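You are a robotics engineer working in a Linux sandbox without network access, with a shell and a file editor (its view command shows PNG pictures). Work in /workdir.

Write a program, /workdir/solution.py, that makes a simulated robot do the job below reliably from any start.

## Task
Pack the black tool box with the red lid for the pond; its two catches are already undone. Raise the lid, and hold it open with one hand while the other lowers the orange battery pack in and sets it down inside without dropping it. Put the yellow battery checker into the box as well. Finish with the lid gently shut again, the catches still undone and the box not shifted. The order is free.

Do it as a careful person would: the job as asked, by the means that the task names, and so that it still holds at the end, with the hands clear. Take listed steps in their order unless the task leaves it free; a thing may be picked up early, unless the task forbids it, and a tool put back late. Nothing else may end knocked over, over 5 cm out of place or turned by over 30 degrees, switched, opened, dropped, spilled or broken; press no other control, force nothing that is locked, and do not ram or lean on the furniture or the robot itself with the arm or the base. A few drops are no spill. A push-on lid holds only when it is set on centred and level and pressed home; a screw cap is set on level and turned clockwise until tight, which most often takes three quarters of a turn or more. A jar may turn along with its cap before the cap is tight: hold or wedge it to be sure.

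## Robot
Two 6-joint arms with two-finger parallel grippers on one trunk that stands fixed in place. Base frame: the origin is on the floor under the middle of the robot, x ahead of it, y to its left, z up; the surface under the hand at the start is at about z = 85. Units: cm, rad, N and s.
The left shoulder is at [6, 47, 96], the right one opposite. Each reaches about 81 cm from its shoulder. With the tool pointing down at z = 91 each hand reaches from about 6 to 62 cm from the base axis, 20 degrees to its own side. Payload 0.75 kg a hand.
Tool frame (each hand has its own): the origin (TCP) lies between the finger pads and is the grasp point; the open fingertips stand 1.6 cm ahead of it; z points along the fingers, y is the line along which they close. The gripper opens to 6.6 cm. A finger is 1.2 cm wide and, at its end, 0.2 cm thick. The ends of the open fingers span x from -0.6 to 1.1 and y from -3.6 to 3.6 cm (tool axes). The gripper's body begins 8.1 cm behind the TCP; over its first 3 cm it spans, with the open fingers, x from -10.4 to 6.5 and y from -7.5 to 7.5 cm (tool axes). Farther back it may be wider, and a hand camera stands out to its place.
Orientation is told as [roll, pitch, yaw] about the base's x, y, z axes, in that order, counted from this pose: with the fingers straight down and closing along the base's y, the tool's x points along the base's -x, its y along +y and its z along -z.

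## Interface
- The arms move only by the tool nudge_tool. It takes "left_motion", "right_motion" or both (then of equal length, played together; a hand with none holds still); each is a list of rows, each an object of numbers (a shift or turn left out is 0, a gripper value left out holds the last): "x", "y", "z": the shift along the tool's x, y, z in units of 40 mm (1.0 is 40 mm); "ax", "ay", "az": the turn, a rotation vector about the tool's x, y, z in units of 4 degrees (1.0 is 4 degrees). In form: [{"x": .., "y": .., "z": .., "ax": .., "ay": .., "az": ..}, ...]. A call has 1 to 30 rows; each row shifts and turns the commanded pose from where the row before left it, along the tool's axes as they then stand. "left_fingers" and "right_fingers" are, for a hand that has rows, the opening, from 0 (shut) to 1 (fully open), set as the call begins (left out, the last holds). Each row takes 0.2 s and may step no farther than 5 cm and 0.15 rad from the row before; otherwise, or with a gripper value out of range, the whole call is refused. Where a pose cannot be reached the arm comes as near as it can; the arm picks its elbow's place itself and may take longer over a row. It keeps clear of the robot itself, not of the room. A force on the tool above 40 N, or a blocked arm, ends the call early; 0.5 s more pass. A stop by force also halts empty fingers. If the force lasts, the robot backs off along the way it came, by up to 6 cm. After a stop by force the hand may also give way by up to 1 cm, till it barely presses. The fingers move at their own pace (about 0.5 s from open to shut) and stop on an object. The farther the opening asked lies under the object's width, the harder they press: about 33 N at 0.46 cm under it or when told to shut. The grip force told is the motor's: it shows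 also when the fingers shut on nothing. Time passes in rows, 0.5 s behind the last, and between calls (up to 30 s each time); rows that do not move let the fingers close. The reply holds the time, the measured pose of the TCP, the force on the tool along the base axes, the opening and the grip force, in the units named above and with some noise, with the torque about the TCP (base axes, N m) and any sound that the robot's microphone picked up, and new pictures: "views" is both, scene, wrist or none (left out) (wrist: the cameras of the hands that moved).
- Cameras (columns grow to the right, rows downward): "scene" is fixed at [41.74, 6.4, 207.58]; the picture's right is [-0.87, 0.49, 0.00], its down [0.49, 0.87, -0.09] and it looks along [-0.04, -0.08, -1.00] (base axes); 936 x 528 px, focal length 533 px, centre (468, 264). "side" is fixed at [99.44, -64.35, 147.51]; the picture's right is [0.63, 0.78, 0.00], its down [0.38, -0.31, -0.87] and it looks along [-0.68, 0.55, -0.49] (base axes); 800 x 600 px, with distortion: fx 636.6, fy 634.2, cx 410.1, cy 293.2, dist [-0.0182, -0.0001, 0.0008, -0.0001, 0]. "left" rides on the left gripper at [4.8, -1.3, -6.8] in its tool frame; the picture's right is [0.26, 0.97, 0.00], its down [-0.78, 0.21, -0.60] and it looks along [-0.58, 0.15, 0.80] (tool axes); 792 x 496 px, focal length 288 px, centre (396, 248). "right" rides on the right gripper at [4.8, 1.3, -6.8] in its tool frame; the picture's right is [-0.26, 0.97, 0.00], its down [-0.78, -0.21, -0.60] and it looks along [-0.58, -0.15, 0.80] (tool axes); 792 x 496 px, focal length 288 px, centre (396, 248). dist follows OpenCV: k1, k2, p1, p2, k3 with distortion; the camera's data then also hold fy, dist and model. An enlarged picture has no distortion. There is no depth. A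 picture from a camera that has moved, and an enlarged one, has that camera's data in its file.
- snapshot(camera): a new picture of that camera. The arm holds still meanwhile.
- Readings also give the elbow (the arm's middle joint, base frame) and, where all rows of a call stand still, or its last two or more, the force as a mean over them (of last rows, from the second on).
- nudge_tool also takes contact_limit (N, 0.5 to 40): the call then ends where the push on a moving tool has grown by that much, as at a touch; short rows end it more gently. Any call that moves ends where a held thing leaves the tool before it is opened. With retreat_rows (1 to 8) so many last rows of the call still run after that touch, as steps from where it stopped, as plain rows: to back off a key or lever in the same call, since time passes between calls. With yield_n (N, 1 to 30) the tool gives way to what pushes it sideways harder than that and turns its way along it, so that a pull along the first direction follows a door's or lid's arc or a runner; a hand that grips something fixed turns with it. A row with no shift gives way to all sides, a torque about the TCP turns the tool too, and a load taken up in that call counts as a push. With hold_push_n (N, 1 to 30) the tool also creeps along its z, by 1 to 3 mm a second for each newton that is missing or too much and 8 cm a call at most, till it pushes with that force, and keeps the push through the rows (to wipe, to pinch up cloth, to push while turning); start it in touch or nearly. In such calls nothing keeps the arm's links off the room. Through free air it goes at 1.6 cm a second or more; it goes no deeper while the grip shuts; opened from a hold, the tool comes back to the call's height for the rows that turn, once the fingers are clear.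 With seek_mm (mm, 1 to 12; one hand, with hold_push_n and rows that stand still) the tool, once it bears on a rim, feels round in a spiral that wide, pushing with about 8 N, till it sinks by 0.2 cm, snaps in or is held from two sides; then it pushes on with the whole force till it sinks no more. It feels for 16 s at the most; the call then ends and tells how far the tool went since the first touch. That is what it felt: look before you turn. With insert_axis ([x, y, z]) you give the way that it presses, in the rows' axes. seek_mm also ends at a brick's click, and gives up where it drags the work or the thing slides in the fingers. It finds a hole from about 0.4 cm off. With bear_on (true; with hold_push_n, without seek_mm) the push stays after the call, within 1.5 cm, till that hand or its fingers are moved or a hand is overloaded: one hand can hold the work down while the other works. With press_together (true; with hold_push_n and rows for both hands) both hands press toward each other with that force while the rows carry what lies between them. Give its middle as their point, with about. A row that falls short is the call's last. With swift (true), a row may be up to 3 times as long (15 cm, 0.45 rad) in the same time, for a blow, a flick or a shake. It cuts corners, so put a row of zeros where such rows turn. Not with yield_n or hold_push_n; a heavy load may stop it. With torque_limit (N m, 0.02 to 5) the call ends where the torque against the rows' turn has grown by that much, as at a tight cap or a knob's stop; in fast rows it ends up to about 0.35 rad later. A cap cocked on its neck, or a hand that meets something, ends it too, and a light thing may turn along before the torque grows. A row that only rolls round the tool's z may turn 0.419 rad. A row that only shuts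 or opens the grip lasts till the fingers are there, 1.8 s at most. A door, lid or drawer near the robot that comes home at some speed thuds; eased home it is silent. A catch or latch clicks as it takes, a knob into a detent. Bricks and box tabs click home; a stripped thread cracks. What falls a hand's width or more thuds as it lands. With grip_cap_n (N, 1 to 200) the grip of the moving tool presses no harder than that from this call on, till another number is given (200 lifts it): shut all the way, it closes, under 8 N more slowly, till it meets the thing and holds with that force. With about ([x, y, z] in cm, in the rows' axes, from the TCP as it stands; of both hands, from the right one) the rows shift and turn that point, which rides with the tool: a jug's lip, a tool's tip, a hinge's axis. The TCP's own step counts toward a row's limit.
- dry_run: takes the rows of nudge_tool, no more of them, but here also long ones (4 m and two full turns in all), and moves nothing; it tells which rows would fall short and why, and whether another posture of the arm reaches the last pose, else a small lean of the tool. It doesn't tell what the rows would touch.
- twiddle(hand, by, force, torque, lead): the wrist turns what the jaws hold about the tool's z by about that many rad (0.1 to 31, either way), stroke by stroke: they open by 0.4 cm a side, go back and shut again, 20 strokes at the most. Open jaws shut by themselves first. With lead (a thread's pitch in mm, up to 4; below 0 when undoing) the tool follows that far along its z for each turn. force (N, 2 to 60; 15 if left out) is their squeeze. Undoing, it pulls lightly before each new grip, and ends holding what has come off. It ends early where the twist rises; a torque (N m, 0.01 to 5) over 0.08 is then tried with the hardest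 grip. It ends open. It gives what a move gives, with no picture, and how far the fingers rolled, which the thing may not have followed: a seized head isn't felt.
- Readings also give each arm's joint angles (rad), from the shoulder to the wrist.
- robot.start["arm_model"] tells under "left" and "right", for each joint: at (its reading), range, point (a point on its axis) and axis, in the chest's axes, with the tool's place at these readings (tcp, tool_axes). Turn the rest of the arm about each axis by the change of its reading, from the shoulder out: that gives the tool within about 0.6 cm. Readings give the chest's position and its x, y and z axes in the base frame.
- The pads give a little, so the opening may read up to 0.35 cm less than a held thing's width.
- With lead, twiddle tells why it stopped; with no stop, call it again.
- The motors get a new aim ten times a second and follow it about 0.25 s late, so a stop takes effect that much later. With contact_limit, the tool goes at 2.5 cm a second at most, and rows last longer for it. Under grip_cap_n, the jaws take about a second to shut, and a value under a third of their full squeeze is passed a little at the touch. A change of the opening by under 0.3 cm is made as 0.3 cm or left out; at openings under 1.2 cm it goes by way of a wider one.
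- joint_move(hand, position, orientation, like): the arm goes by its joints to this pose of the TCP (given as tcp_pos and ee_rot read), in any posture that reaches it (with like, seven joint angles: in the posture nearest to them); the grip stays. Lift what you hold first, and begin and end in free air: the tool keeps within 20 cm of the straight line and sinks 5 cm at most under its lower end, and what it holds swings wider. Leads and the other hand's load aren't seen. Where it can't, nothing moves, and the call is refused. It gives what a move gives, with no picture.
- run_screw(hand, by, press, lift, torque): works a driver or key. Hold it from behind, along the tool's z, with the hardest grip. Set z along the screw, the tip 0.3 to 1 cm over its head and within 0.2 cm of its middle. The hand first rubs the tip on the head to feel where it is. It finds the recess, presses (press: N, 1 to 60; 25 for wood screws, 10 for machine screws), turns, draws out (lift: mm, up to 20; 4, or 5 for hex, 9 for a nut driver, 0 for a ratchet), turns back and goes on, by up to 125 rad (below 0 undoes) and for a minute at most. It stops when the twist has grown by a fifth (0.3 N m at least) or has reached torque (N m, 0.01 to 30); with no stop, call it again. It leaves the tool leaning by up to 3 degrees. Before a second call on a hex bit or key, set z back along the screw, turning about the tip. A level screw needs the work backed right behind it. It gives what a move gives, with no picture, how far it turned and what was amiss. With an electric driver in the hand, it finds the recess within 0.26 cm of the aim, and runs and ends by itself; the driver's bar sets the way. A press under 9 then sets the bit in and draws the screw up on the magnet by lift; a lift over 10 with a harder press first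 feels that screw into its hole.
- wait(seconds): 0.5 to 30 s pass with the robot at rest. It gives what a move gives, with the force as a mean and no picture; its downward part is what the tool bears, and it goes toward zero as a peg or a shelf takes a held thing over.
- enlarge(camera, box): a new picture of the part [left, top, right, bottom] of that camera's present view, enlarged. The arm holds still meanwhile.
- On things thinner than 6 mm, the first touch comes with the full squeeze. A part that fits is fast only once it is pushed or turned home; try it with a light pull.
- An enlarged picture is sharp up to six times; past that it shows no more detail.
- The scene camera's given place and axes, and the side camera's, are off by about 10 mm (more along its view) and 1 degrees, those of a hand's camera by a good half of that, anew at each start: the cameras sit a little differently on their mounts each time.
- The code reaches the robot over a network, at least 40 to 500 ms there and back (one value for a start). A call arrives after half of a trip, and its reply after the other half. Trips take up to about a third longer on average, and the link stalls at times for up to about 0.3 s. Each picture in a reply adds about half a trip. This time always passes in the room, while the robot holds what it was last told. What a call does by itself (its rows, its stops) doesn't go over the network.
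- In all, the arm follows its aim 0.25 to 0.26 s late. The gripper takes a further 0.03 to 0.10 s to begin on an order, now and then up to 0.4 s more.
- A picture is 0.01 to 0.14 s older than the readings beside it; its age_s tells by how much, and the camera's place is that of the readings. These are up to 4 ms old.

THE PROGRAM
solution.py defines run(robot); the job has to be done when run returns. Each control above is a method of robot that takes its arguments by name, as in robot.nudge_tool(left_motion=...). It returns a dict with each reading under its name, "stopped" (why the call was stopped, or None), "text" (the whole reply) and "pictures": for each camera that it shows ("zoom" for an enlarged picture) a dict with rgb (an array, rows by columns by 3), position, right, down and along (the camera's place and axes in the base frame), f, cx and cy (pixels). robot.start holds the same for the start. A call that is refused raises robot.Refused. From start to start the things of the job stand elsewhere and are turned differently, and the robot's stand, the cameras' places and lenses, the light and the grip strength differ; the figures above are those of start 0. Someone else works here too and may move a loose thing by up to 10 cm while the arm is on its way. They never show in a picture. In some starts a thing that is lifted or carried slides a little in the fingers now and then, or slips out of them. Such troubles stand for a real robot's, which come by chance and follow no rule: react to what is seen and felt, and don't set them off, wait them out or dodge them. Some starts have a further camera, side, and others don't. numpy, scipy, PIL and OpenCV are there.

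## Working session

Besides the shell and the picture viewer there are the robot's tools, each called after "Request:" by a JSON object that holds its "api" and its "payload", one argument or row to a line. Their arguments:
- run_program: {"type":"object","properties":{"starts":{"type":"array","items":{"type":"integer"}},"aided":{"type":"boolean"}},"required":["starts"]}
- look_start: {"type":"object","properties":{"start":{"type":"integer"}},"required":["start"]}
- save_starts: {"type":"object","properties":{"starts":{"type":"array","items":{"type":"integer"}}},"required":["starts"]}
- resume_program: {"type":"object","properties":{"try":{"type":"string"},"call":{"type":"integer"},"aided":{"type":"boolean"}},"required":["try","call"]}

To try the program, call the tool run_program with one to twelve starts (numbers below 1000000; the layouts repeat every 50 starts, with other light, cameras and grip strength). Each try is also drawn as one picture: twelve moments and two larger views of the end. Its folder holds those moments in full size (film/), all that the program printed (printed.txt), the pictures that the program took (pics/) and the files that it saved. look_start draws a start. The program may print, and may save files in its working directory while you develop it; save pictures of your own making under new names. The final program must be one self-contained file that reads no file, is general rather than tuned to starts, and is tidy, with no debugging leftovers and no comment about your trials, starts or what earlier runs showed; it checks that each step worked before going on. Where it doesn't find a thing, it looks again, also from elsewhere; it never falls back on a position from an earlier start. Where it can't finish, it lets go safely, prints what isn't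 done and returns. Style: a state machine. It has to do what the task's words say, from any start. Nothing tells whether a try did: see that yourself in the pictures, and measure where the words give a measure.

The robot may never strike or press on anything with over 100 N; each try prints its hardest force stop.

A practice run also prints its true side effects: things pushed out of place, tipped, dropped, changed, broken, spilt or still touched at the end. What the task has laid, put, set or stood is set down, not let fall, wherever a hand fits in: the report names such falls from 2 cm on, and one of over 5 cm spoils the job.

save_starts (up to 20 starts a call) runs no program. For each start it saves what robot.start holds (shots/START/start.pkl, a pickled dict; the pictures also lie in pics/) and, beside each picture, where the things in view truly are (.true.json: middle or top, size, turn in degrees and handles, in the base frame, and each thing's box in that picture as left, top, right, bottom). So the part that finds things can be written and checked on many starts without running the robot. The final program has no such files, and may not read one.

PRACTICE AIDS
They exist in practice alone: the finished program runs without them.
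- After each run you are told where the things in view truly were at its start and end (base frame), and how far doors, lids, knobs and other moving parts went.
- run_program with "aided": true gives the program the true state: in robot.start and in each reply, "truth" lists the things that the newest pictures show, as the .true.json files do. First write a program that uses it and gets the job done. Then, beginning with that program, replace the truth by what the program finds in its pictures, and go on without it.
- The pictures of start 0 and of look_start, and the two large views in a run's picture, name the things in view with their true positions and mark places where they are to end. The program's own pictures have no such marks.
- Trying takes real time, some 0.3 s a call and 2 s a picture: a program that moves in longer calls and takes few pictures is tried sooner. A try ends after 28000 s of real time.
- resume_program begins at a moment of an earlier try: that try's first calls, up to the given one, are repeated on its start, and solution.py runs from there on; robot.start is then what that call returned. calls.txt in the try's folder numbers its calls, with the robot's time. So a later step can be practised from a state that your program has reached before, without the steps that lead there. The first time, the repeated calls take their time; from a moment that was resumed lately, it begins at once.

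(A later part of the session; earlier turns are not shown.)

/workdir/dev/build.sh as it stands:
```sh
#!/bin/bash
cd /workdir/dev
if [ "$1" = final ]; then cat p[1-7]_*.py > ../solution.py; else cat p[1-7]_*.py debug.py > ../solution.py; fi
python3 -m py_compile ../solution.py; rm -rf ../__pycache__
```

```bash
cd /workdir/dev; sed -n 401,760p p7_job.py
```

```text
            if abs(turn) > 0.3:
                arm.retreat()
                return False
            tool = frame(rot(2, yaw_of(before) + turn), thing.pose[:3, 3]) @ inv(before) @ tool
            arm.glide(tool @ back, 1.5 if back[2, 3] else 0.8, tries=3)
        arm.grip(0)
        if not thing.fills(arm):
            thing.found = False
            raise Trouble(f"the {thing.name} isn't between the fingers")
        thing.carrier, thing.tilt, thing.taken_at = arm, tilt, (arm.pose, thing.level)
        thing.seat = np.zeros(3)
        self.belief.restart(thing.name, thing.seat, [0.1, 0.1, 0.01])
        self.see_load(thing)
        thing.seat = self.belief[thing.name] * [0, 1, 1]
        arm.trail = lifting(arm.pose)[::-1]
        arm.retreat()
        self.see_load(thing)
        return True

    def set_down(self, thing, way, level):
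        """Take a thing along the tool's way, lower it till it bears on the level, let go and come back."""
        arm, q = thing.carrier, thing.carrier.kin.inverse(way[0])
        self.travel(arm, q)
        arm.settle(q, 0.4)
        for tool in way[1:-1]:
            arm.glide(tool, 1.2, 0.4)
        self.see_load(thing)
        foot = apply(way[-1] @ inv(thing.grasp), corners(standing_block(thing.size)))[::2, 2]
        tool = shift(z=BENCH_Z + level - (foot.min() + foot.mean()) / 2) @ way[-1]
        arm.glide(shift(z=1.2) @ tool, 0.8, 0.25)
        arm.follow(arm.angles_for(shift(z=np.linspace(0.8, -0.8, 5)) @ tool), 0.5, pause=1)
        arm.trail.append(shift(z=1.2) @ tool)
        thing.leave()
        thing.level, thing.packed = level, level == FLOOR
        arm.grip(min(FULL_OPENING, thing.size[1] + 2.0))
        arm.retreat()

    def set_down_at(self, thing, tool, level):
        self.set_down(thing, lifting(tool @ thing.slide)[::-1] + [tool @ thing.slide], level)


# How a thing gets into the box: the arm that stows it, the lid's state meanwhile, its place there.
Plan = namedtuple("Plan", "cost thing placer goal berth")


class Job(Workplace):
    """The state machine: each state is a method that gives the next one."""

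    PATIENCE, DEAR = 10, 11

    def __init__(self, robot):
        super().__init__(robot)
        self.thing = self.placer = self.goal = None
        self.setbacks = self.closings = 0
        self.room_sought = False

    def run(self):
        state = self.calibrate
        while state:
            try:
                state = state()
            except (Trouble, self.robot.Refused) as trouble:
                state = self.setback(trouble, self.recover)

    def setback(self, reason, state):
        """Go on with this state after something went wrong, unless that has happened too often."""
        print(f"Setback: {reason}")
        self.setbacks += 1
        return state if self.setbacks <= self.PATIENCE else self.give_up

    def calibrate(self):
        """Measure how the hands' cameras sit, by the fingers that they see."""
        for arm in self.arms.values():
            view = View(self.robot.start["pictures"][arm.hand])
            self.belief.observe(view, darkness(view), finger_edges(arm.width), lambda: inv(arm.eye()), 0.5, 0.6)
        return self.survey

    def survey(self):
        """Find the box and measure it with both hands' cameras, which also measures the arms' errors."""
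        belief, above = self.belief, self.scene_view()
        if not self.find_shut_box(above) and not any(self.find_shut_box(view) for view in self.hand_views()):
            raise Trouble("the box isn't found")
        self.see_box_from_above()
        bodies = [apply(belief.place("box"), corners(span(-11, 11, -21, 21, 0, 19)))]
        for thing in (t for t in self.things if not t.carrier):
            if self.spot(thing, above, 0.45):
                thing.clues = [thing.pose[:3, 3]]
                bodies.append(apply(thing.pose, corners(span(-5.5, 5.5, -4, 4, 0, 6))))
        self.clutter = clutter_map(above, above.camera(), bodies)
        front, top = self.front_of(above), belief.place("box")[:3, 3] + [0, 0, LID_TOP]
        for arm in self.arms.values():
            for q in plan_looks(arm, self.room(arm), top, 24, 40, 3):
                self.travel(arm, q, margin=7)
                view = self.hand_view(arm)
                if self.see_lid(view):
                    front += self.front_of(view)
            self.park(arm)
        belief["box"][2] += np.pi * (front < 0)
        belief.copy("box", "station")
        self.map_lid()
        return self.choose

    def find(self):
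        """Find a thing with the hands' cameras, led by what the fixed camera shows."""
        thing = self.thing
        if self.spot(thing, self.scene_view(), 0.45):
            thing.clues = [thing.pose[:3, 3], *thing.clues[:1]]
        thing.found = any(self.see_thing(thing, view) for view in self.hand_views(thing.clues))
        if thing.found:
            thing.packed &= thing.level == FLOOR
            return self.choose
        if self.hold is not None:
            self.move_lid(self.ways.shut)
        else:
            thing.lost = True
        return self.setback(f"the {thing.name} isn't found", self.choose)

    def unpacked(self):
        return [t for t in self.things if not t.packed and not t.lost]

    def fetcher(self, thing):
        place = thing.pose[:3, 3]
        return thing.carrier or min(self.arms.values(), key=lambda arm: np.linalg.norm(place - arm.kin.shoulder))

    def at_hand(self, thing, arm):
        """Whether the arm has the thing or can take it up where it is, without the other's help."""
        return arm is self.fetcher(thing) or (thing.level > 0 and not thing.carrier)

    def kept_free(self, thing, box):
        return [t.balls(box @ t.berth) for t in self.unpacked() if t is not thing and t.berth is not None]

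    def room_at(self, thing, k, hold=None):
        """The room in which a thing will be handled, with the lid at the k-th of ANGLES."""
        box = self.belief.place("station")
        balls = [t.balls() for t in self.things if t.found and t is not thing] + self.kept_free(thing, box)
        return Room(box, ANGLES[k], balls + ([(hold.centres[0, k], hold.radii)] if hold else []), self.clutter)

    def room_in(self, state):
        hold, k = self.ways.parts(state)
        return self.room_at(self.thing, k, hold)

    def stowing(self, thing, placer):
        """The cheapest plan by which this arm stows the thing."""
        ways, best, taking = self.ways, Plan(np.inf, thing, placer, None, None), 9.0
        if thing.carrier is placer:
            costs = ways.costs_from(self.lid_state, placer.hand)[0]
        elif self.at_hand(thing, placer) and thing.level < RIM:
            costs = ways.costs_from(self.lid_state)[0]
        else:
            costs = ways.costs_from(ways.shut, placer.hand)[0] + 5
        costs = costs + 0.5 * ways.costs_from(ways.shut)[0]
        if not thing.carrier and thing.level == 0:
            taking = plan_picks(self.fetcher(thing).kin, self.room_at(thing, 0), thing.pose, thing.size)[1].max() + 1
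        for k in (16, 18, 20):
            states = [i * len(ANGLES) + k for i, hold in enumerate(ways.holds) if hold.hand != placer.hand]
            states = [state for state in states if np.isfinite(costs[state])]
            if not states:
                continue
            room = self.room_at(thing, k)
            way, tilt, room_left = plan_stow(placer.kin, room, thing.size)
            centres, radii = hand_balls(placer.kin, placer.kin.inverse(way), FULL_OPENING)
            for state in states:
                hold = ways.parts(state)[0]
                least = min(taking, room_left, ball_gaps(centres, radii, hold.centres[0, k], hold.radii).min() - 1)
                cost = costs[state] + 0.3 * hold.strain[k] + 2 * max(0, 2.4 - least) ** 2
                if least > 0 and cost < best.cost:
                    best = Plan(cost, thing, placer, state, inv(room.box) @ way[0] @ inv(grasp_on(thing.size, tilt)))
        return best

    def plans_for(self, things):
        """The cheapest plan for each thing. The longer one has the first choice of a place in the box."""
        plans = []
        for thing in sorted(things, key=lambda t: -t.size[0]):
            plan = self.stowing(thing, self.fetcher(thing))
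            if plan.cost > 5:
                plan = min(plan, self.stowing(thing, self.other(plan.placer)), key=lambda p: p.cost)
            thing.berth = plan.berth if len(things) > len(plans) + 1 else None
            plans.append(plan)
        return plans

    def choose(self):
        """Settle which thing comes next, which arm stows it and how the other holds the lid."""
        self.thing = next((t for t in self.things if not t.found and not t.lost), None)
        if self.thing:
            return self.find
        if not self.unpacked():
            return self.shut
        under_way = [t for t in self.unpacked() if t.carrier or t.level > 0]
        plans = self.plans_for(under_way[:1] or self.unpacked())
        if max(plan.cost for plan in plans) > self.DEAR and not under_way and not self.room_sought:
            return self.make_room
        _, self.thing, self.placer, self.goal, _ = min(plans, key=lambda p: (self.at_hand(p.thing, p.placer), p.cost))
        if self.goal is None:
            return self.put_back if self.thing.carrier else self.abandon("stow")
        if not self.at_hand(self.thing, self.placer):
            return self.pass_over
        return self.fetch if self.thing.level > RIM and not self.thing.carrier else self.raise_lid

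    def abandon(self, deed):
        """Leave the thing where it is, which may be in the box."""
        self.thing.packed = self.thing.level == FLOOR
        self.thing.lost = not self.thing.packed
        return self.setback(f"no way to {deed} the {self.thing.name}", self.choose)

    def make_room(self):
        """Draw the box aside for the time being, if the arms can work at it much better there."""
        def cost_with(by):
            job = copy.copy(self)
            job.belief = copy.deepcopy(self.belief)
            job.belief["station"][1] += by
            job.map_lid()
            return sum(min(plan.cost, 2 * self.DEAR) for plan in job.plans_for(self.unpacked())) + 0.4 * abs(by)

        self.room_sought = True
        by = min((0, -5, 5, -9, 9), key=cost_with)
        if by:
            self.draw_box(by)
        return self.choose

    def pass_over(self):
        """Set the thing on the shut lid, where the arm that is to stow it can reach it."""
        thing, giver = self.thing, self.other(self.placer)
        self.move_lid(self.ways.shut)
        self.park(self.placer)
        tilts, worth = np.array([thing.tilt]), 9.0
        if not thing.carrier:
            tilts = 1.3 * TILTS
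            worth = plan_picks(giver.kin, self.room(giver, thing), thing.pose, thing.size, tilts)[1]
        room = Room(self.belief.place("box"), 0.0)
        stow_tilt = plan_stow(self.placer.kin, self.room_in(self.goal), thing.size)[1]
        tool, tilt = plan_pass(giver.kin, self.placer.kin, room, thing.size, tilts, worth, stow_tilt)
        if not thing.carrier and not self.pick(giver, thing, tilt):
            return self.setback(f"the {thing.name} isn't where it was", self.choose)
        self.box_touched = True
        self.set_down_at(thing, tool, LID_TOP)
        thing.found = self.see_thing(thing, self.hand_view(giver))
        self.park(giver)
        return self.choose

    def grasping(self, room):
        """The tilt of a grasp that takes the thing up in this room and also gets it down into the box, and its gap."""
        kin, thing = self.placer.kin, self.thing
        worth = plan_picks(kin, room, thing.pose, thing.size)[1]
        return plan_stow(kin, self.room_in(self.goal), thing.size, TILTS, worth)[1:]

    def raise_lid(self):
        """Raise the lid; as little as can be at first, if it would hang over the thing that is to be taken up."""
        thing, state = self.thing, self.goal
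        if not thing.carrier and (room_left := self.grasping(self.room_in(state))[1]) < 1.4:
            lower = self.ways.lowest_below(state, self.placer.hand)
            if self.grasping(self.room_in(lower))[1] > room_left + 0.4:
                state = lower
        self.move_lid(state)
        return self.stow if thing.carrier else self.fetch

    def fetch(self):
        arm, thing = self.placer, self.thing
        tilt, room_left = self.grasping(self.room(arm, thing))
        if room_left < -0.5:
            return self.abandon("grasp")
        if not self.pick(arm, thing, tilt):
            return self.setback(f"the {thing.name} isn't where it was", self.choose)
        return self.stow if self.lid_state == self.goal else self.raise_lid

    def stow(self):
        """Lower the thing into the box while the other hand holds the lid, and see that it stands there."""
        arm, thing = self.placer, self.thing
        if not self.pinches(self.hold) or not self.see_lid_anew():
            raise Trouble("the lid isn't held open")
        room = self.room(arm)
        room.balls += self.kept_free(thing, room.box)
        way, _, room_left = plan_stow(arm.kin, room, thing.size, np.array([thing.tilt]), 9.0, thing.slide)
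        if room_left < -0.5:
            return self.setback(f"the {thing.name} sits badly in the hand", self.put_back)
        self.set_down(thing, way[::-1], FLOOR)
        thing.found = self.see_thing(thing, self.hand_view(arm))
        if not thing.found:
            self.park(arm)
            thing.found = self.see_thing(thing, self.scene_view(apply(self.belief.place("box"), corners(BODY))))
        thing.packed = thing.level == FLOOR
        return self.choose

    def put_back(self):
        self.set_down_at(self.thing, *self.thing.taken_at)
        return self.choose

    def shut(self):
        """Lower the lid, take the hands away, and see that the box is shut and stands where it stood."""
        if self.aside:
            self.draw_box(-self.aside)
        self.move_lid(self.ways.shut)
        for arm in self.arms.values():
            self.park(arm)
        if not self.see_lid_anew():
            raise Trouble("the shut lid isn't seen")
        if self.closings < 3 and (self.box_error() > 1.2 or self.belief["lid"][0] > 0.05 or not self.shut_gently):
            print("The lid isn't gently shut with the box in its place; it is lifted and lowered again.")
            self.closings += 1
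            self.move_lid(self.ways.least_raised(self.lid_state))
            return self.shut
        return self.report

    def recover(self):
        """See what the hands still hold, draw them back and find the lid again."""
        for thing in (t for t in self.things if t.carrier):
            thing.carrier.grip(0)
            if not thing.fills(thing.carrier):
                thing.leave()
        if self.hold is not None and not self.pinches(self.hold):
            arm = self.arms[self.hold.hand]
            arm.trail, self.lid_state = [arm.pose @ shift(z=-STANDOFF)], None
        for arm in self.free_arms():
            arm.grip(max(arm.width + 2.0, 3.6))
        for arm in self.arms.values():
            if not self.holds_lid(arm):
                arm.retreat()
        if self.box_touched and not self.find_lid(self.scene_view()):
            if not any(self.find_lid(view) for view in self.hand_views([self.belief.place("box")[:3, 3]])):
                raise Trouble("the lid isn't found")
        for arm in self.free_arms():
            self.park(arm)
        return self.choose if self.box_touched else self.survey

    def give_up(self):
        """Set down what is carried, shut the lid or else lay it wide open, and take the hands away."""
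        steps = [lambda thing=t: self.set_down_at(thing, *thing.taken_at) for t in self.things if t.carrier]
        if self.lid_state is not None:
            steps.append(lambda: self.aside and self.draw_box(-self.aside))
            steps.append(lambda: self.move_lid(self.ways.shut))
            steps.append(lambda: self.hold and self.move_lid(self.ways.wide))
        steps.append(lambda: self.hold and self.unpinch(self.hold))
        steps += [lambda arm=a: self.park(arm) for a in self.arms.values()]
        for step in steps:
            try:
                step()
            except (Trouble, self.robot.Refused) as trouble:
                print(f"Setback: {trouble}")
        return self.report

    def report(self):
        missing = [f"the {t.name} isn't in the box" for t in self.things if not (t.packed and t.found)]
        if self.ways is not None and (self.lid_state != self.ways.shut or self.belief["lid"][0] > 0.05):
            missing.append("the lid isn't shut")
        elif not self.shut_gently:
            missing.append("the lid wasn't shut gently")
        if self.ways is not None and (self.aside or self.box_error() > 1.5):
            missing.append("the box has shifted")
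        print("Not done: " + "; ".join(missing) if missing else "The box is packed and shut.")


def run(robot):
    Job(robot).run()
```

```bash
cd /workdir/dev; ./build.sh final; wc ../solution.py; tail -3 ../solution.py; grep -n "truth\|open(\|debug" ../solution.py; ls ../runs | tail -8
```

```text
 1918 11282 93367 ../solution.py

def run(robot):
    Job(robot).run()
024_start58
025_start408
026_start108
026_start113
026_start127
026_start134
026_start253
026_start408
```

Request:
{"api": "run_program", "payload": {
  "starts": [163,167,175,209,208,458,303,230,231,282,333,385]
}}

```text
start 163: the program ran to its end; ended at 603 s after 277 calls; force stops 0; side effects: none; picture: runs/027_start163/film.png
truly, at the start (base frame, cm): tool box lid middle [39.4, -18.1, 101.7], turned to -0.0 degrees (shut 0.0, open 105.0); radio battery pack middle [44.6, -41.8, 87.5], turned -137.0 degrees; tool box middle [39.4, -17.9, 91.1], turned 174.0 degrees; battery checker middle [31.7, 18.9, 86.5], turned 120.0 degrees; vice jaw middle [23.0, -72.0, 92.0], slid to 0.0 (shut 0.0, open 8.0); hull end cap middle [53.5, 50.0, 85.8], turned -90.0 degrees; vice screw bar middle [15.5, -72.0, 89.6], turned to 0.0 degrees (shut 0.0, open 200.0); deck hatch plate middle [55.0, -46.0, 85.3], turned -90.0 degrees; brass nut middle [55.2, -59.6, 86.6], turned 2.0 degrees; rudder push rod middle [64.6, 38.4, 95.9], slid to -0.0 (shut 0.0, open 0.7); steel parts dish middle [55.0, -63.0, 87.1], turned -90.0 degrees; brass nut middle [57.2, -60.0, 86.6], turned -90.0 degrees; port drive shaft middle [65.2, 44.6, 92.8], turned to -0.0 degrees (shut 0.0, open 360.0); brass nut middle [58.4, -61.8, 86.6], turned -67.0 degrees; rudder servo wheel middle [60.8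, 24.3, 95.4], turned to 0.0 degrees (shut 0.0, open 45.0); plane push rod middle [67.8, 38.3, 95.8], slid to -0.0 (shut 0.0, open 0.7)
truly, at the end (base frame, cm): tool box lid middle [39.5, -18.5, 101.7], turned to -0.0 degrees (shut 0.0, open 105.0); radio battery pack middle [24.1, -21.6, 87.9], turned -136.0 degrees; tool box middle [39.5, -18.3, 91.1], turned 173.0 degrees; battery checker middle [37.0, -21.4, 86.9], turned 112.0 degrees; vice jaw middle [23.0, -72.0, 92.0], slid to 0.0 (shut 0.0, open 8.0); vice screw bar middle [15.5, -72.0, 89.6], turned to 0.0 degrees (shut 0.0, open 200.0); hull end cap middle [53.5, 50.0, 85.8], turned -90.0 degrees; deck hatch plate middle [55.0, -46.0, 85.3], turned -90.0 degrees; brass nut middle [55.2, -59.6, 86.6], turned 2.0 degrees; rudder push rod middle [64.6, 38.4, 95.9], slid to -0.0 (shut 0.0, open 0.7); steel parts dish middle [55.0, -63.0, 87.1], turned -90.0 degrees; brass nut middle [57.2, -60.0, 86.6], turned -90.0 degrees; port drive shaft middle [65.2, 44.6, 92.8], turned to -0.0 degrees (shut 0.0, open 360.0); brass nut middle [58.4, -61.8, 86.6], turned -67.0 degrees; brass nut middle [58.0, -64.1, 86.6], turned -21.0 degrees; rudder servo wheel middle [60.8, 24.3, 95.4], turned to 0.0 degrees (shut 0.0, open 45.0)
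truly, parts that move: tool box lid turns from 0 (shut) to 105 (open) degrees: -0 at the start, -0 to 90.1 on the way, -0 at the end; vice jaw slides from 0 (shut) to 80 (open) mm: 0 at the start, 0 to 0 on the way, 0 at the end; vice screw bar turns from 0 (shut) to 200 (open) degrees: 0 at the start, 0 to 0 on the way, 0 at the end; rudder push rod slides from 0 (shut) to 7 (open) mm: -0 at the start, -0 to -0 on the way, -0 at the end; port drive shaft turns from 0 (shut) to 360 (open) degrees: -0 at the start, -0 to -0 on the way, -0 at the end; rudder servo wheel turns from 0 (shut) to 45 (open) degrees: 0 at the start, 0 to 0 on the way, 0 at the end; plane push rod slides from 0 (shut) to 7 (open) mm: -0 at the start, -0 to -0 on the way, -0 at the end; right tool box catch turns from 0 (shut) to 100 (open) degrees: 100 at the start, 100 to 100 on the way, 100 at the end
Setback: the pack isn't where it was
Setback: the pack isn't where it was
The box is packed and shut.

start 167: the program ran to its end; ended at 470 s after 263 calls; force stops 0; side effects: none; picture: runs/027_start167/film.png
truly, at the start (base frame, cm): tool box lid middle [42.0, -0.7, 101.7], turned to -0.0 degrees (shut 0.0, open 105.0); radio battery pack middle [43.3, -30.8, 87.5], turned -84.0 degrees; tool box middle [42.0, -0.9, 91.1], turned 2.0 degrees; battery checker middle [44.4, 30.5, 86.5], turned 174.0 degrees; vice jaw middle [28.0, -62.0, 92.0], slid to 0.0 (shut 0.0, open 8.0); vice screw bar middle [20.5, -62.0, 89.6], turned to 0.0 degrees (shut 0.0, open 200.0); left tool box catch middle [31.2, -13.6, 93.7], turned to 100.0 degrees (shut 0.0, open 100.0); brass nut middle [60.2, -49.6, 86.6], turned 2.0 degrees; steel parts dish middle [60.0, -53.0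, 87.1], turned -90.0 degrees; tray power lead middle [61.2, 30.5, 92.1], turned to 0.0 degrees (shut 0.0, open -25.0); rudder servo wheel middle [65.8, 34.3, 95.4], turned to 0.0 degrees (shut 0.0, open 45.0); hull end cap middle [58.5, 60.0, 85.8], turned -90.0 degrees; brass nut middle [62.2, -50.0, 86.6], turned -90.0 degrees; deck hatch plate middle [60.0, -36.0, 85.3], turned -90.0 degrees; rudder push rod middle [69.6, 48.4, 95.9], slid to -0.0 (shut 0.0, open 0.7); brass nut middle [63.0, -54.1, 86.6], turned -21.0 degrees
truly, at the end (base frame, cm): tool box lid middle [42.2, -0.8, 101.7], turned to -0.0 degrees (shut 0.0, open 105.0); radio battery pack middle [46.1, 2.2, 87.9], turned -122.0 degrees; tool box middle [42.2, -1.0, 91.1], turned 1.0 degrees; battery checker middle [35.6, 2.1, 86.9], turned 60.0 degrees; vice jaw middle [28.0, -62.0, 92.0], slid to 0.0 (shut 0.0, open 8.0); vice screw bar middle [20.5, -62.0, 89.6], turned to 0.0 degrees (shut 0.0, open 200.0); left tool box catch middle [31.3, -13.6, 93.7], turned to 100.0 degrees (shut 0.0, open 100.0); brass nut middle [60.2, -49.6, 86.6], turned 2.0 degrees; steel parts dish middle [60.0, -53.0, 87.1], turned -90.0 degrees; tray power lead middle [61.2, 30.5, 92.1], turned to 0.0 degrees (shut 0.0, open -25.0); brass nut middle [62.2, -50.0, 86.6], turned -90.0 degrees; rudder servo wheel middle [65.8, 34.3, 95.4], turned to 0.0 degrees (shut 0.0, open 45.0); hull end cap middle [58.5, 60.0, 85.8], turned -90.0 degrees; deck hatch plate middle [60.0, -36.0, 85.3], turned -90.0 degrees; brass nut middle [63.4, -51.8, 86.6], turned -67.0 degrees; brass nut middle [63.0, -54.1, 86.6], turned -21.0 degrees
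truly, parts that move: tool box lid turns from 0 (shut) to 105 (open) degrees: -0 at the start, -0 to 79.5 on the way, -0 at the end; vice jaw slides from 0 (shut) to 80 (open) mm: 0 at the start, 0 to 0 on the way, 0 at the end; vice screw bar turns from 0 (shut) to 200 (open) degrees: 0 at the start, 0 to 0 on the way, 0 at the end; left tool box catch turns from 0 (shut) to 100 (open) degrees: 100 at the start, 100 to 100 on the way, 100 at the end; tray power lead turns from 0 (shut) to -25 (open) degrees: 0 at the start, 0 to 0 on the way, 0 at the end; rudder servo wheel turns from 0 (shut) to 45 (open) degrees: 0 at the start, 0 to 0 on the way, 0 at the end; rudder push rod slides from 0 (shut) to 7 (open) mm: -0 at the start, -0 to -0 on the way, -0 at the end; right tool box catch turns from 0 (shut) to 100 (open) degrees: 100 at the start, 100 to 100 on the way, 100 at the end
Setback: the checker isn't where it was
The lid isn't gently shut with the box in its place; it is lifted and lowered again.
The box is packed and shut.

start 175: the program ran to its end; ended at 630 s after 313 calls; force stops 0; side effects: none; picture: runs/027_start175/film.png
truly, at the start (base frame, cm): tool box lid middle [42.4, -4.3, 101.7], turned to -0.0 degrees (shut 0.0, open 105.0); radio battery pack middle [43.1, -22.7, 87.5], turned -100.0 degrees; tool box middle [42.3, -4.1, 91.1], turned -170.0 degrees; battery checker middle [50.8, 29.1, 86.5], turned -80.0 degrees; vice jaw middle [28.0, -62.0, 92.0], slid to 0.0 (shut 0.0, open 8.0); vice screw bar middle [20.5, -62.0, 89.6], turned to 0.0 degrees (shut 0.0, open 200.0); brass nut middle [60.2, -49.6, 86.6], turned 2.0 degrees; tray power lead middle [61.2, 30.5, 92.1], turned to 0.0 degrees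 (shut 0.0, open -25.0); steel parts dish middle [60.0, -53.0, 87.1], turned -90.0 degrees; rudder servo wheel middle [65.8, 34.3, 95.4], turned to 0.0 degrees (shut 0.0, open 45.0); hull end cap middle [58.5, 60.0, 85.8], turned -90.0 degrees; brass nut middle [62.2, -50.0, 86.6], turned -90.0 degrees; deck hatch plate middle [60.0, -36.0, 85.3], turned -90.0 degrees; rudder push rod middle [69.6, 48.4, 95.9], slid to -0.0 (shut 0.0, open 0.7); brass nut middle [63.4, -51.8, 86.6], turned -67.0 degrees; brass nut middle [63.0, -54.1, 86.6], turned -21.0 degrees
truly, at the end (base frame, cm): tool box lid middle [42.7, -4.2, 101.7], turned to -0.0 degrees (shut 0.0, open 105.0); radio battery pack middle [31.0, -10.4, 87.9], turned -119.0 degrees; tool box middle [42.7, -4.0, 91.1], turned -170.0 degrees; battery checker middle [43.0, -6.3, 86.9], turned -48.0 degrees; vice jaw middle [28.0, -62.0, 92.0], slid to 0.0 (shut 0.0, open 8.0); vice screw bar middle [20.5, -62.0, 89.6], turned to 0.0 degrees (shut 0.0, open 200.0); brass nut middle [60.2, -49.6, 86.6], turned 2.0 degrees; steel parts dish middle [60.0, -53.0, 87.1], turned -90.0 degrees; tray power lead middle [61.2, 30.5, 92.1], turned to 0.0 degrees (shut 0.0, open -25.0); rudder servo wheel middle [65.8, 34.3, 95.4], turned to 0.0 degrees (shut 0.0, open 45.0); brass nut middle [62.2, -50.0, 86.6], turned -90.0 degrees; hull end cap middle [58.5, 60.0, 85.8], turned -90.0 degrees; deck hatch plate middle [60.0, -36.0, 85.3], turned -90.0 degrees
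truly, parts that move: tool box lid turns from 0 (shut) to 105 (open) degrees: -0 at the start, -0 to 79 on the way, -0 at the end; vice jaw slides from 0 (shut) to 80 (open) mm: 0 at the start, 0 to 0 on the way, 0 at the end; vice screw bar turns from 0 (shut) to 200 (open) degrees: 0 at the start, 0 to 0 on the way, 0 at the end; tray power lead turns from 0 (shut) to -25 (open) degrees: 0 at the start, 0 to 0 on the way, 0 at the end; rudder servo wheel turns from 0 (shut) to 45 (open) degrees: 0 at the start, 0 to 0 on the way, 0 at the end; rudder push rod slides from 0 (shut) to 7 (open) mm: -0 at the start, -0 to -0 on the way, -0 at the end; left tool box catch turns from 0 (shut) to 100 (open) degrees: 100 at the start, 100 to 100 on the way, 100 at the end; right tool box catch turns from 0 (shut) to 100 (open) degrees: 100 at the start, 100 to 100 on the way, 100 at the end
The lid isn't gently shut with the box in its place; it is lifted and lowered again.
The lid isn't gently shut with the box in its place; it is lifted and lowered again.
The box is packed and shut.

start 209: the program ran to its end; ended at 442 s after 223 calls; force stops 1, the hardest at 40 N; side effects: none; picture: runs/027_start209/film.png
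truly, at the start (base frame, cm): tool box lid middle [43.1, -3.9, 101.7], turned to -0.0 degrees (shut 0.0, open 105.0); radio battery pack middle [45.9, -26.4, 87.5], turned 47.0 degrees; tool box middle [43.1, -4.1, 91.1], turned 6.0 degrees; battery checker middle [35.9, 36.5, 86.5], turned -43.0 degrees; vice jaw middle [28.0, -62.0, 92.0], slid to 0.0 (shut 0.0, open 8.0); vice screw bar middle [20.5, -62.0, 89.6], turned to 0.0 degrees (shut 0.0, open 200.0); left tool box catch middle [33.2, -17.5, 93.7], turned to 100.0 degrees (shut 0.0, open 100.0); brass nut middle [60.2, -49.6, 86.6], turned 2.0 degrees; tray power lead middle [61.2, 30.5, 92.1], turned to 0.0 degrees (shut 0.0, open -25.0); steel parts dish middle [60.0, -53.0, 87.1], turned -90.0 degrees; rudder servo wheel middle [65.8, 34.3, 95.4], turned to 0.0 degrees (shut 0.0, open 45.0); hull end cap middle [58.5, 60.0, 85.8], turned -90.0 degrees; deck hatch plate middle [60.0, -36.0, 85.3], turned -90.0 degrees; rudder push rod middle [69.6, 48.4, 95.9], slid to -0.0 (shut 0.0, open 0.7); plane servo wheel middle [68.2, 35.7, 95.3], turned to -0.0 degrees (shut 0.0, open 45.0)
truly, at the end (base frame, cm): tool box lid middle [43.1, -3.3, 101.7], turned to -0.0 degrees (shut 0.0, open 105.0); radio battery pack middle [43.1, -0.6, 87.9], turned 57.0 degrees; tool box middle [43.1, -3.5, 91.1], turned 5.0 degrees; battery checker middle [32.2, -1.8, 86.9], turned 135.0 degrees; vice jaw middle [28.0, -62.0, 92.0], slid to 0.0 (shut 0.0, open 8.0); vice screw bar middle [20.5, -62.0, 89.6], turned to 0.0 degrees (shut 0.0, open 200.0); left tool box catch middle [33.0, -16.8, 93.7], turned to 100.0 degrees (shut 0.0, open 100.0); tray power lead middle [61.2, 30.5, 92.1], turned to 0.0 degrees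 (shut 0.0, open -25.0); brass nut middle [60.2, -49.6, 86.6], turned 2.0 degrees; rudder servo wheel middle [65.8, 34.3, 95.4], turned to 0.0 degrees (shut 0.0, open 45.0); steel parts dish middle [60.0, -53.0, 87.1], turned -90.0 degrees; hull end cap middle [58.5, 60.0, 85.8], turned -90.0 degrees; rudder push rod middle [69.6, 48.4, 95.9], slid to -0.0 (shut 0.0, open 0.7); plane servo wheel middle [68.2, 35.7, 95.3], turned to -0.0 degrees (shut 0.0, open 45.0); deck hatch plate middle [60.0, -36.0, 85.3], turned -90.0 degrees
truly, parts that move: tool box lid turns from 0 (shut) to 105 (open) degrees: -0 at the start, -0 to 80.5 on the way, -0 at the end; vice jaw slides from 0 (shut) to 80 (open) mm: 0 at the start, 0 to 0 on the way, 0 at the end; vice screw bar turns from 0 (shut) to 200 (open) degrees: 0 at the start, 0 to 0 on the way, 0 at the end; left tool box catch turns from 0 (shut) to 100 (open) degrees: 100 at the start, 100 to 100 on the way, 100 at the end; tray power lead turns from 0 (shut) to -25 (open) degrees: 0 at the start, 0 to 0 on the way, 0 at the end; rudder servo wheel turns from 0 (shut) to 45 (open) degrees: 0 at the start, 0 to 0 on the way, 0 at the end; rudder push rod slides from 0 (shut) to 7 (open) mm: -0 at the start, -0 to -0 on the way, -0 at the end; plane servo wheel turns from 0 (shut) to 45 (open) degrees: -0 at the start, -0 to -0 on the way, -0 at the end
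Setback: the checker isn't where it was
Setback: stopped in row 27 (left hand): the force on the tool passed its limit at 40 N (the readings are from after the stop); the commanded pose is now the measured one
The box is packed and shut.

start 208: the program ran to its end; ended at 503 s after 286 calls; force stops 0; side effects: none; picture: runs/027_start208/film.png
truly, at the start (base frame, cm): tool box lid middle [38.0, 8.4, 101.7], turned to -0.0 degrees (shut 0.0, open 105.0); radio battery pack middle [35.0, -26.3, 87.5], turned 66.0 degrees; tool box middle [38.2, 8.5, 91.1], turned 98.0 degrees; battery checker middle [30.4, 35.9, 86.5], turned 132.0 degrees; vice jaw middle [23.0, -67.0, 92.0], slid to 0.0 (shut 0.0, open 8.0); vice screw bar middle [15.5, -67.0, 89.6], turned to 0.0 degrees (shut 0.0, open 200.0); hull end cap middle [53.5, 55.0, 85.8], turned -90.0 degrees; right tool box catch middle [49.0, 21.2, 93.7], turned to 100.0 degrees (shut 0.0, open 100.0); brass nut middle [55.2, -54.6, 86.6], turned 2.0 degrees; deck hatch plate middle [55.0, -41.0, 85.3], turned -90.0 degrees; rudder push rod middle [64.6, 43.4, 95.9], slid to -0.0 (shut 0.0, open 0.7); steel parts dish middle [55.0, -58.0, 87.1], turned -90.0 degrees; brass nut middle [57.2, -55.0, 86.6], turned -90.0 degrees; rudder servo wheel middle [60.8, 29.3, 95.4], turned to 0.0 degrees (shut 0.0, open 45.0); tray power lead middle [56.2, 25.5, 92.1], turned to 0.0 degrees (shut 0.0, open -25.0); brass nut middle [58.4, -56.8, 86.6], turned -67.0 degrees
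truly, at the end (base frame, cm): tool box lid middle [38.2, 8.3, 101.7], turned to -0.0 degrees (shut 0.0, open 105.0); radio battery pack middle [36.2, 1.6, 87.9], turned 152.0 degrees; tool box middle [38.4, 8.3, 91.1], turned 98.0 degrees; battery checker middle [34.2, 14.8, 86.9], turned 37.0 degrees; vice jaw middle [23.0, -67.0, 92.0], slid to 0.0 (shut 0.0, open 8.0); vice screw bar middle [15.5, -67.0, 89.6], turned to 0.0 degrees (shut 0.0, open 200.0); hull end cap middle [53.5, 55.0, 85.8], turned -90.0 degrees; right tool box catch middle [49.1, 21.1, 93.7], turned to 100.0 degrees (shut 0.0, open 100.0); brass nut middle [55.2, -54.6, 86.6], turned 2.0 degrees; deck hatch plate middle [55.0, -41.0, 85.3], turned -90.0 degrees; steel parts dish middle [55.0, -58.0, 87.1], turned -90.0 degrees; rudder push rod middle [64.6, 43.4, 95.9], slid to -0.0 (shut 0.0, open 0.7); brass nut middle [57.2, -55.0, 86.6], turned -90.0 degrees; rudder servo wheel middle [60.8, 29.3, 95.4], turned to 0.0 degrees (shut 0.0, open 45.0); tray power lead middle [56.2, 25.5, 92.1], turned to 0.0 degrees (shut 0.0, open -25.0); brass nut middle [58.4, -56.8, 86.6], turned -67.0 degrees
truly, parts that move: tool box lid turns from 0 (shut) to 105 (open) degrees: -0 at the start, -0 to 89.9 on the way, -0 at the end; vice jaw slides from 0 (shut) to 80 (open) mm: 0 at the start, 0 to 0 on the way, 0 at the end; vice screw bar turns from 0 (shut) to 200 (open) degrees: 0 at the start, 0 to 0 on the way, 0 at the end; right tool box catch turns from 0 (shut) to 100 (open) degrees: 100 at the start, 100 to 100 on the way, 100 at the end; rudder push rod slides from 0 (shut) to 7 (open) mm: -0 at the start, -0 to -0 on the way, -0 at the end; rudder servo wheel turns from 0 (shut)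 to 45 (open) degrees: 0 at the start, 0 to 0 on the way, 0 at the end; tray power lead turns from 0 (shut) to -25 (open) degrees: 0 at the start, 0 to 0 on the way, 0 at the end; plane servo wheel turns from 0 (shut) to 45 (open) degrees: -0 at the start, -0 to -0 on the way, -0 at the end
The box is packed and shut.

start 458: the program ran to its end; ended at 420 s after 254 calls; force stops 0; side effects: none; picture: runs/027_start458/film.png
truly, at the start (base frame, cm): tool box lid middle [38.0, 8.4, 101.7], turned to -0.0 degrees (shut 0.0, open 105.0); radio battery pack middle [35.0, -26.3, 87.5], turned 66.0 degrees; tool box middle [38.2, 8.5, 91.1], turned 98.0 degrees; battery checker middle [30.4, 35.9, 86.5], turned 132.0 degrees; vice jaw middle [23.0, -67.0, 92.0], slid to 0.0 (shut 0.0, open 8.0); vice screw bar middle [15.5, -67.0, 89.6], turned to 0.0 degrees (shut 0.0, open 200.0); hull end cap middle [53.5, 55.0, 85.8], turned -90.0 degrees; right tool box catch middle [49.0, 21.2, 93.7], turned to 100.0 degrees (shut 0.0, open 100.0); brass nut middle [55.2, -54.6, 86.6], turned 2.0 degrees; deck hatch plate middle [55.0, -41.0, 85.3], turned -90.0 degrees; rudder push rod middle [64.6, 43.4, 95.9], slid to -0.0 (shut 0.0, open 0.7); steel parts dish middle [55.0, -58.0, 87.1], turned -90.0 degrees; brass nut middle [57.2, -55.0, 86.6], turned -90.0 degrees; rudder servo wheel middle [60.8, 29.3, 95.4], turned to 0.0 degrees (shut 0.0, open 45.0); tray power lead middle [56.2, 25.5, 92.1], turned to 0.0 degrees (shut 0.0, open -25.0); brass nut middle [58.4, -56.8, 86.6], turned -67.0 degrees
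truly, at the end (base frame, cm): tool box lid middle [38.6, 7.9, 101.7], turned to -0.0 degrees (shut 0.0, open 105.0); radio battery pack middle [38.3, -0.4, 87.9], turned 144.0 degrees; tool box middle [38.8, 8.0, 91.1], turned 97.0 degrees; battery checker middle [35.1, 14.5, 86.9], turned 37.0 degrees; vice jaw middle [23.0, -67.0, 92.0], slid to 0.0 (shut 0.0, open 8.0); vice screw bar middle [15.5, -67.0, 89.6], turned to 0.0 degrees (shut 0.0, open 200.0); brass nut middle [55.2, -54.6, 86.6], turned 2.0 degrees; hull end cap middle [53.5, 55.0, 85.8], turned -90.0 degrees; deck hatch plate middle [55.0, -41.0, 85.3], turned -90.0 degrees; right tool box catch middle [49.6, 20.7, 93.7], turned to 100.0 degrees (shut 0.0, open 100.0); steel parts dish middle [55.0, -58.0, 87.1], turned -90.0 degrees; brass nut middle [57.2, -55.0, 86.6], turned -90.0 degrees; rudder push rod middle [64.6, 43.4, 95.9], slid to -0.0 (shut 0.0, open 0.7); rudder servo wheel middle [60.8, 29.3, 95.4], turned to 0.0 degrees (shut 0.0, open 45.0); brass nut middle [58.4, -56.8, 86.6], turned -67.0 degrees; tray power lead middle [56.2, 25.5, 92.1], turned to 0.0 degrees (shut 0.0, open -25.0)
truly, parts that move: tool box lid turns from 0 (shut) to 105 (open) degrees: -0 at the start, -0 to 101.9 on the way, -0 at the end; vice jaw slides from 0 (shut) to 80 (open) mm: 0 at the start, 0 to 0 on the way, 0 at the end; vice screw bar turns from 0 (shut) to 200 (open) degrees: 0 at the start, 0 to 0 on the way, 0 at the end; right tool box catch turns from 0 (shut) to 100 (open) degrees: 100 at the start, 100 to 100 on the way, 100 at the end; rudder push rod slides from 0 (shut) to 7 (open) mm: -0 at the start, -0 to -0 on the way, -0 at the end; rudder servo wheel turns from 0 (shut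) to 45 (open) degrees: 0 at the start, 0 to 0 on the way, 0 at the end; tray power lead turns from 0 (shut) to -25 (open) degrees: 0 at the start, 0 to 0 on the way, 0 at the end; plane servo wheel turns from 0 (shut) to 45 (open) degrees: -0 at the start, -0 to -0 on the way, -0 at the end
The box is packed and shut.

start 303: the program ran to its end; ended at 555 s after 345 calls; force stops 0; side effects: none; picture: runs/027_start303/film.png
truly, at the start (base frame, cm): tool box lid middle [39.3, -1.6, 101.7], turned to -0.0 degrees (shut 0.0, open 105.0); radio battery pack middle [45.1, -35.7, 87.5], turned -10.0 degrees; tool box middle [39.5, -1.6, 91.1], turned 85.0 degrees; battery checker middle [42.9, 29.5, 86.5], turned -114.0 degrees; vice jaw middle [23.0, -67.0, 92.0], slid to 0.0 (shut 0.0, open 8.0); vice screw bar middle [15.5, -67.0, 89.6], turned to 0.0 degrees (shut 0.0, open 200.0); hull end cap middle [53.5, 55.0, 85.8], turned -90.0 degrees; brass nut middle [55.2, -54.6, 86.6], turned 2.0 degrees; deck hatch plate middle [55.0, -41.0, 85.3], turned -90.0 degrees; rudder push rod middle [64.6, 43.4, 95.9], slid to -0.0 (shut 0.0, open 0.7); steel parts dish middle [55.0, -58.0, 87.1], turned -90.0 degrees; brass nut middle [57.2, -55.0, 86.6], turned -90.0 degrees; rudder servo wheel middle [60.8, 29.3, 95.4], turned to 0.0 degrees (shut 0.0, open 45.0); tray power lead middle [56.2, 25.5, 92.1], turned to 0.0 degrees (shut 0.0, open -25.0); brass nut middle [58.4, -56.8, 86.6], turned -67.0 degrees; port drive shaft middle [65.2, 49.6, 92.8], turned to -0.0 degrees (shut 0.0, open 360.0)
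truly, at the end (base frame, cm): tool box lid middle [39.8, -1.5, 101.7], turned to -0.0 degrees (shut 0.0, open 105.0); radio battery pack middle [35.6, -6.6, 87.9], turned 132.0 degrees; tool box middle [40.0, -1.5, 91.1], turned 85.0 degrees; battery checker middle [37.0, 5.5, 86.9], turned -133.0 degrees; vice jaw middle [23.0, -67.0, 92.0], slid to 0.0 (shut 0.0, open 8.0); vice screw bar middle [15.5, -67.0, 89.6], turned to 0.0 degrees (shut 0.0, open 200.0); hull end cap middle [53.5, 55.0, 85.8], turned -90.0 degrees; brass nut middle [55.2, -54.6, 86.6], turned 2.0 degrees; deck hatch plate middle [55.0, -41.0, 85.3], turned -90.0 degrees; rudder push rod middle [64.6, 43.4, 95.9], slid to -0.0 (shut 0.0, open 0.7); steel parts dish middle [55.0, -58.0, 87.1], turned -90.0 degrees; brass nut middle [57.2, -55.0, 86.6], turned -90.0 degrees; rudder servo wheel middle [60.8, 29.3, 95.4], turned to 0.0 degrees (shut 0.0, open 45.0); tray power lead middle [56.2, 25.5, 92.1], turned to 0.0 degrees (shut 0.0, open -25.0); brass nut middle [58.4, -56.8, 86.6], turned -67.0 degrees; brass nut middle [58.0, -59.1, 86.6], turned -21.0 degrees
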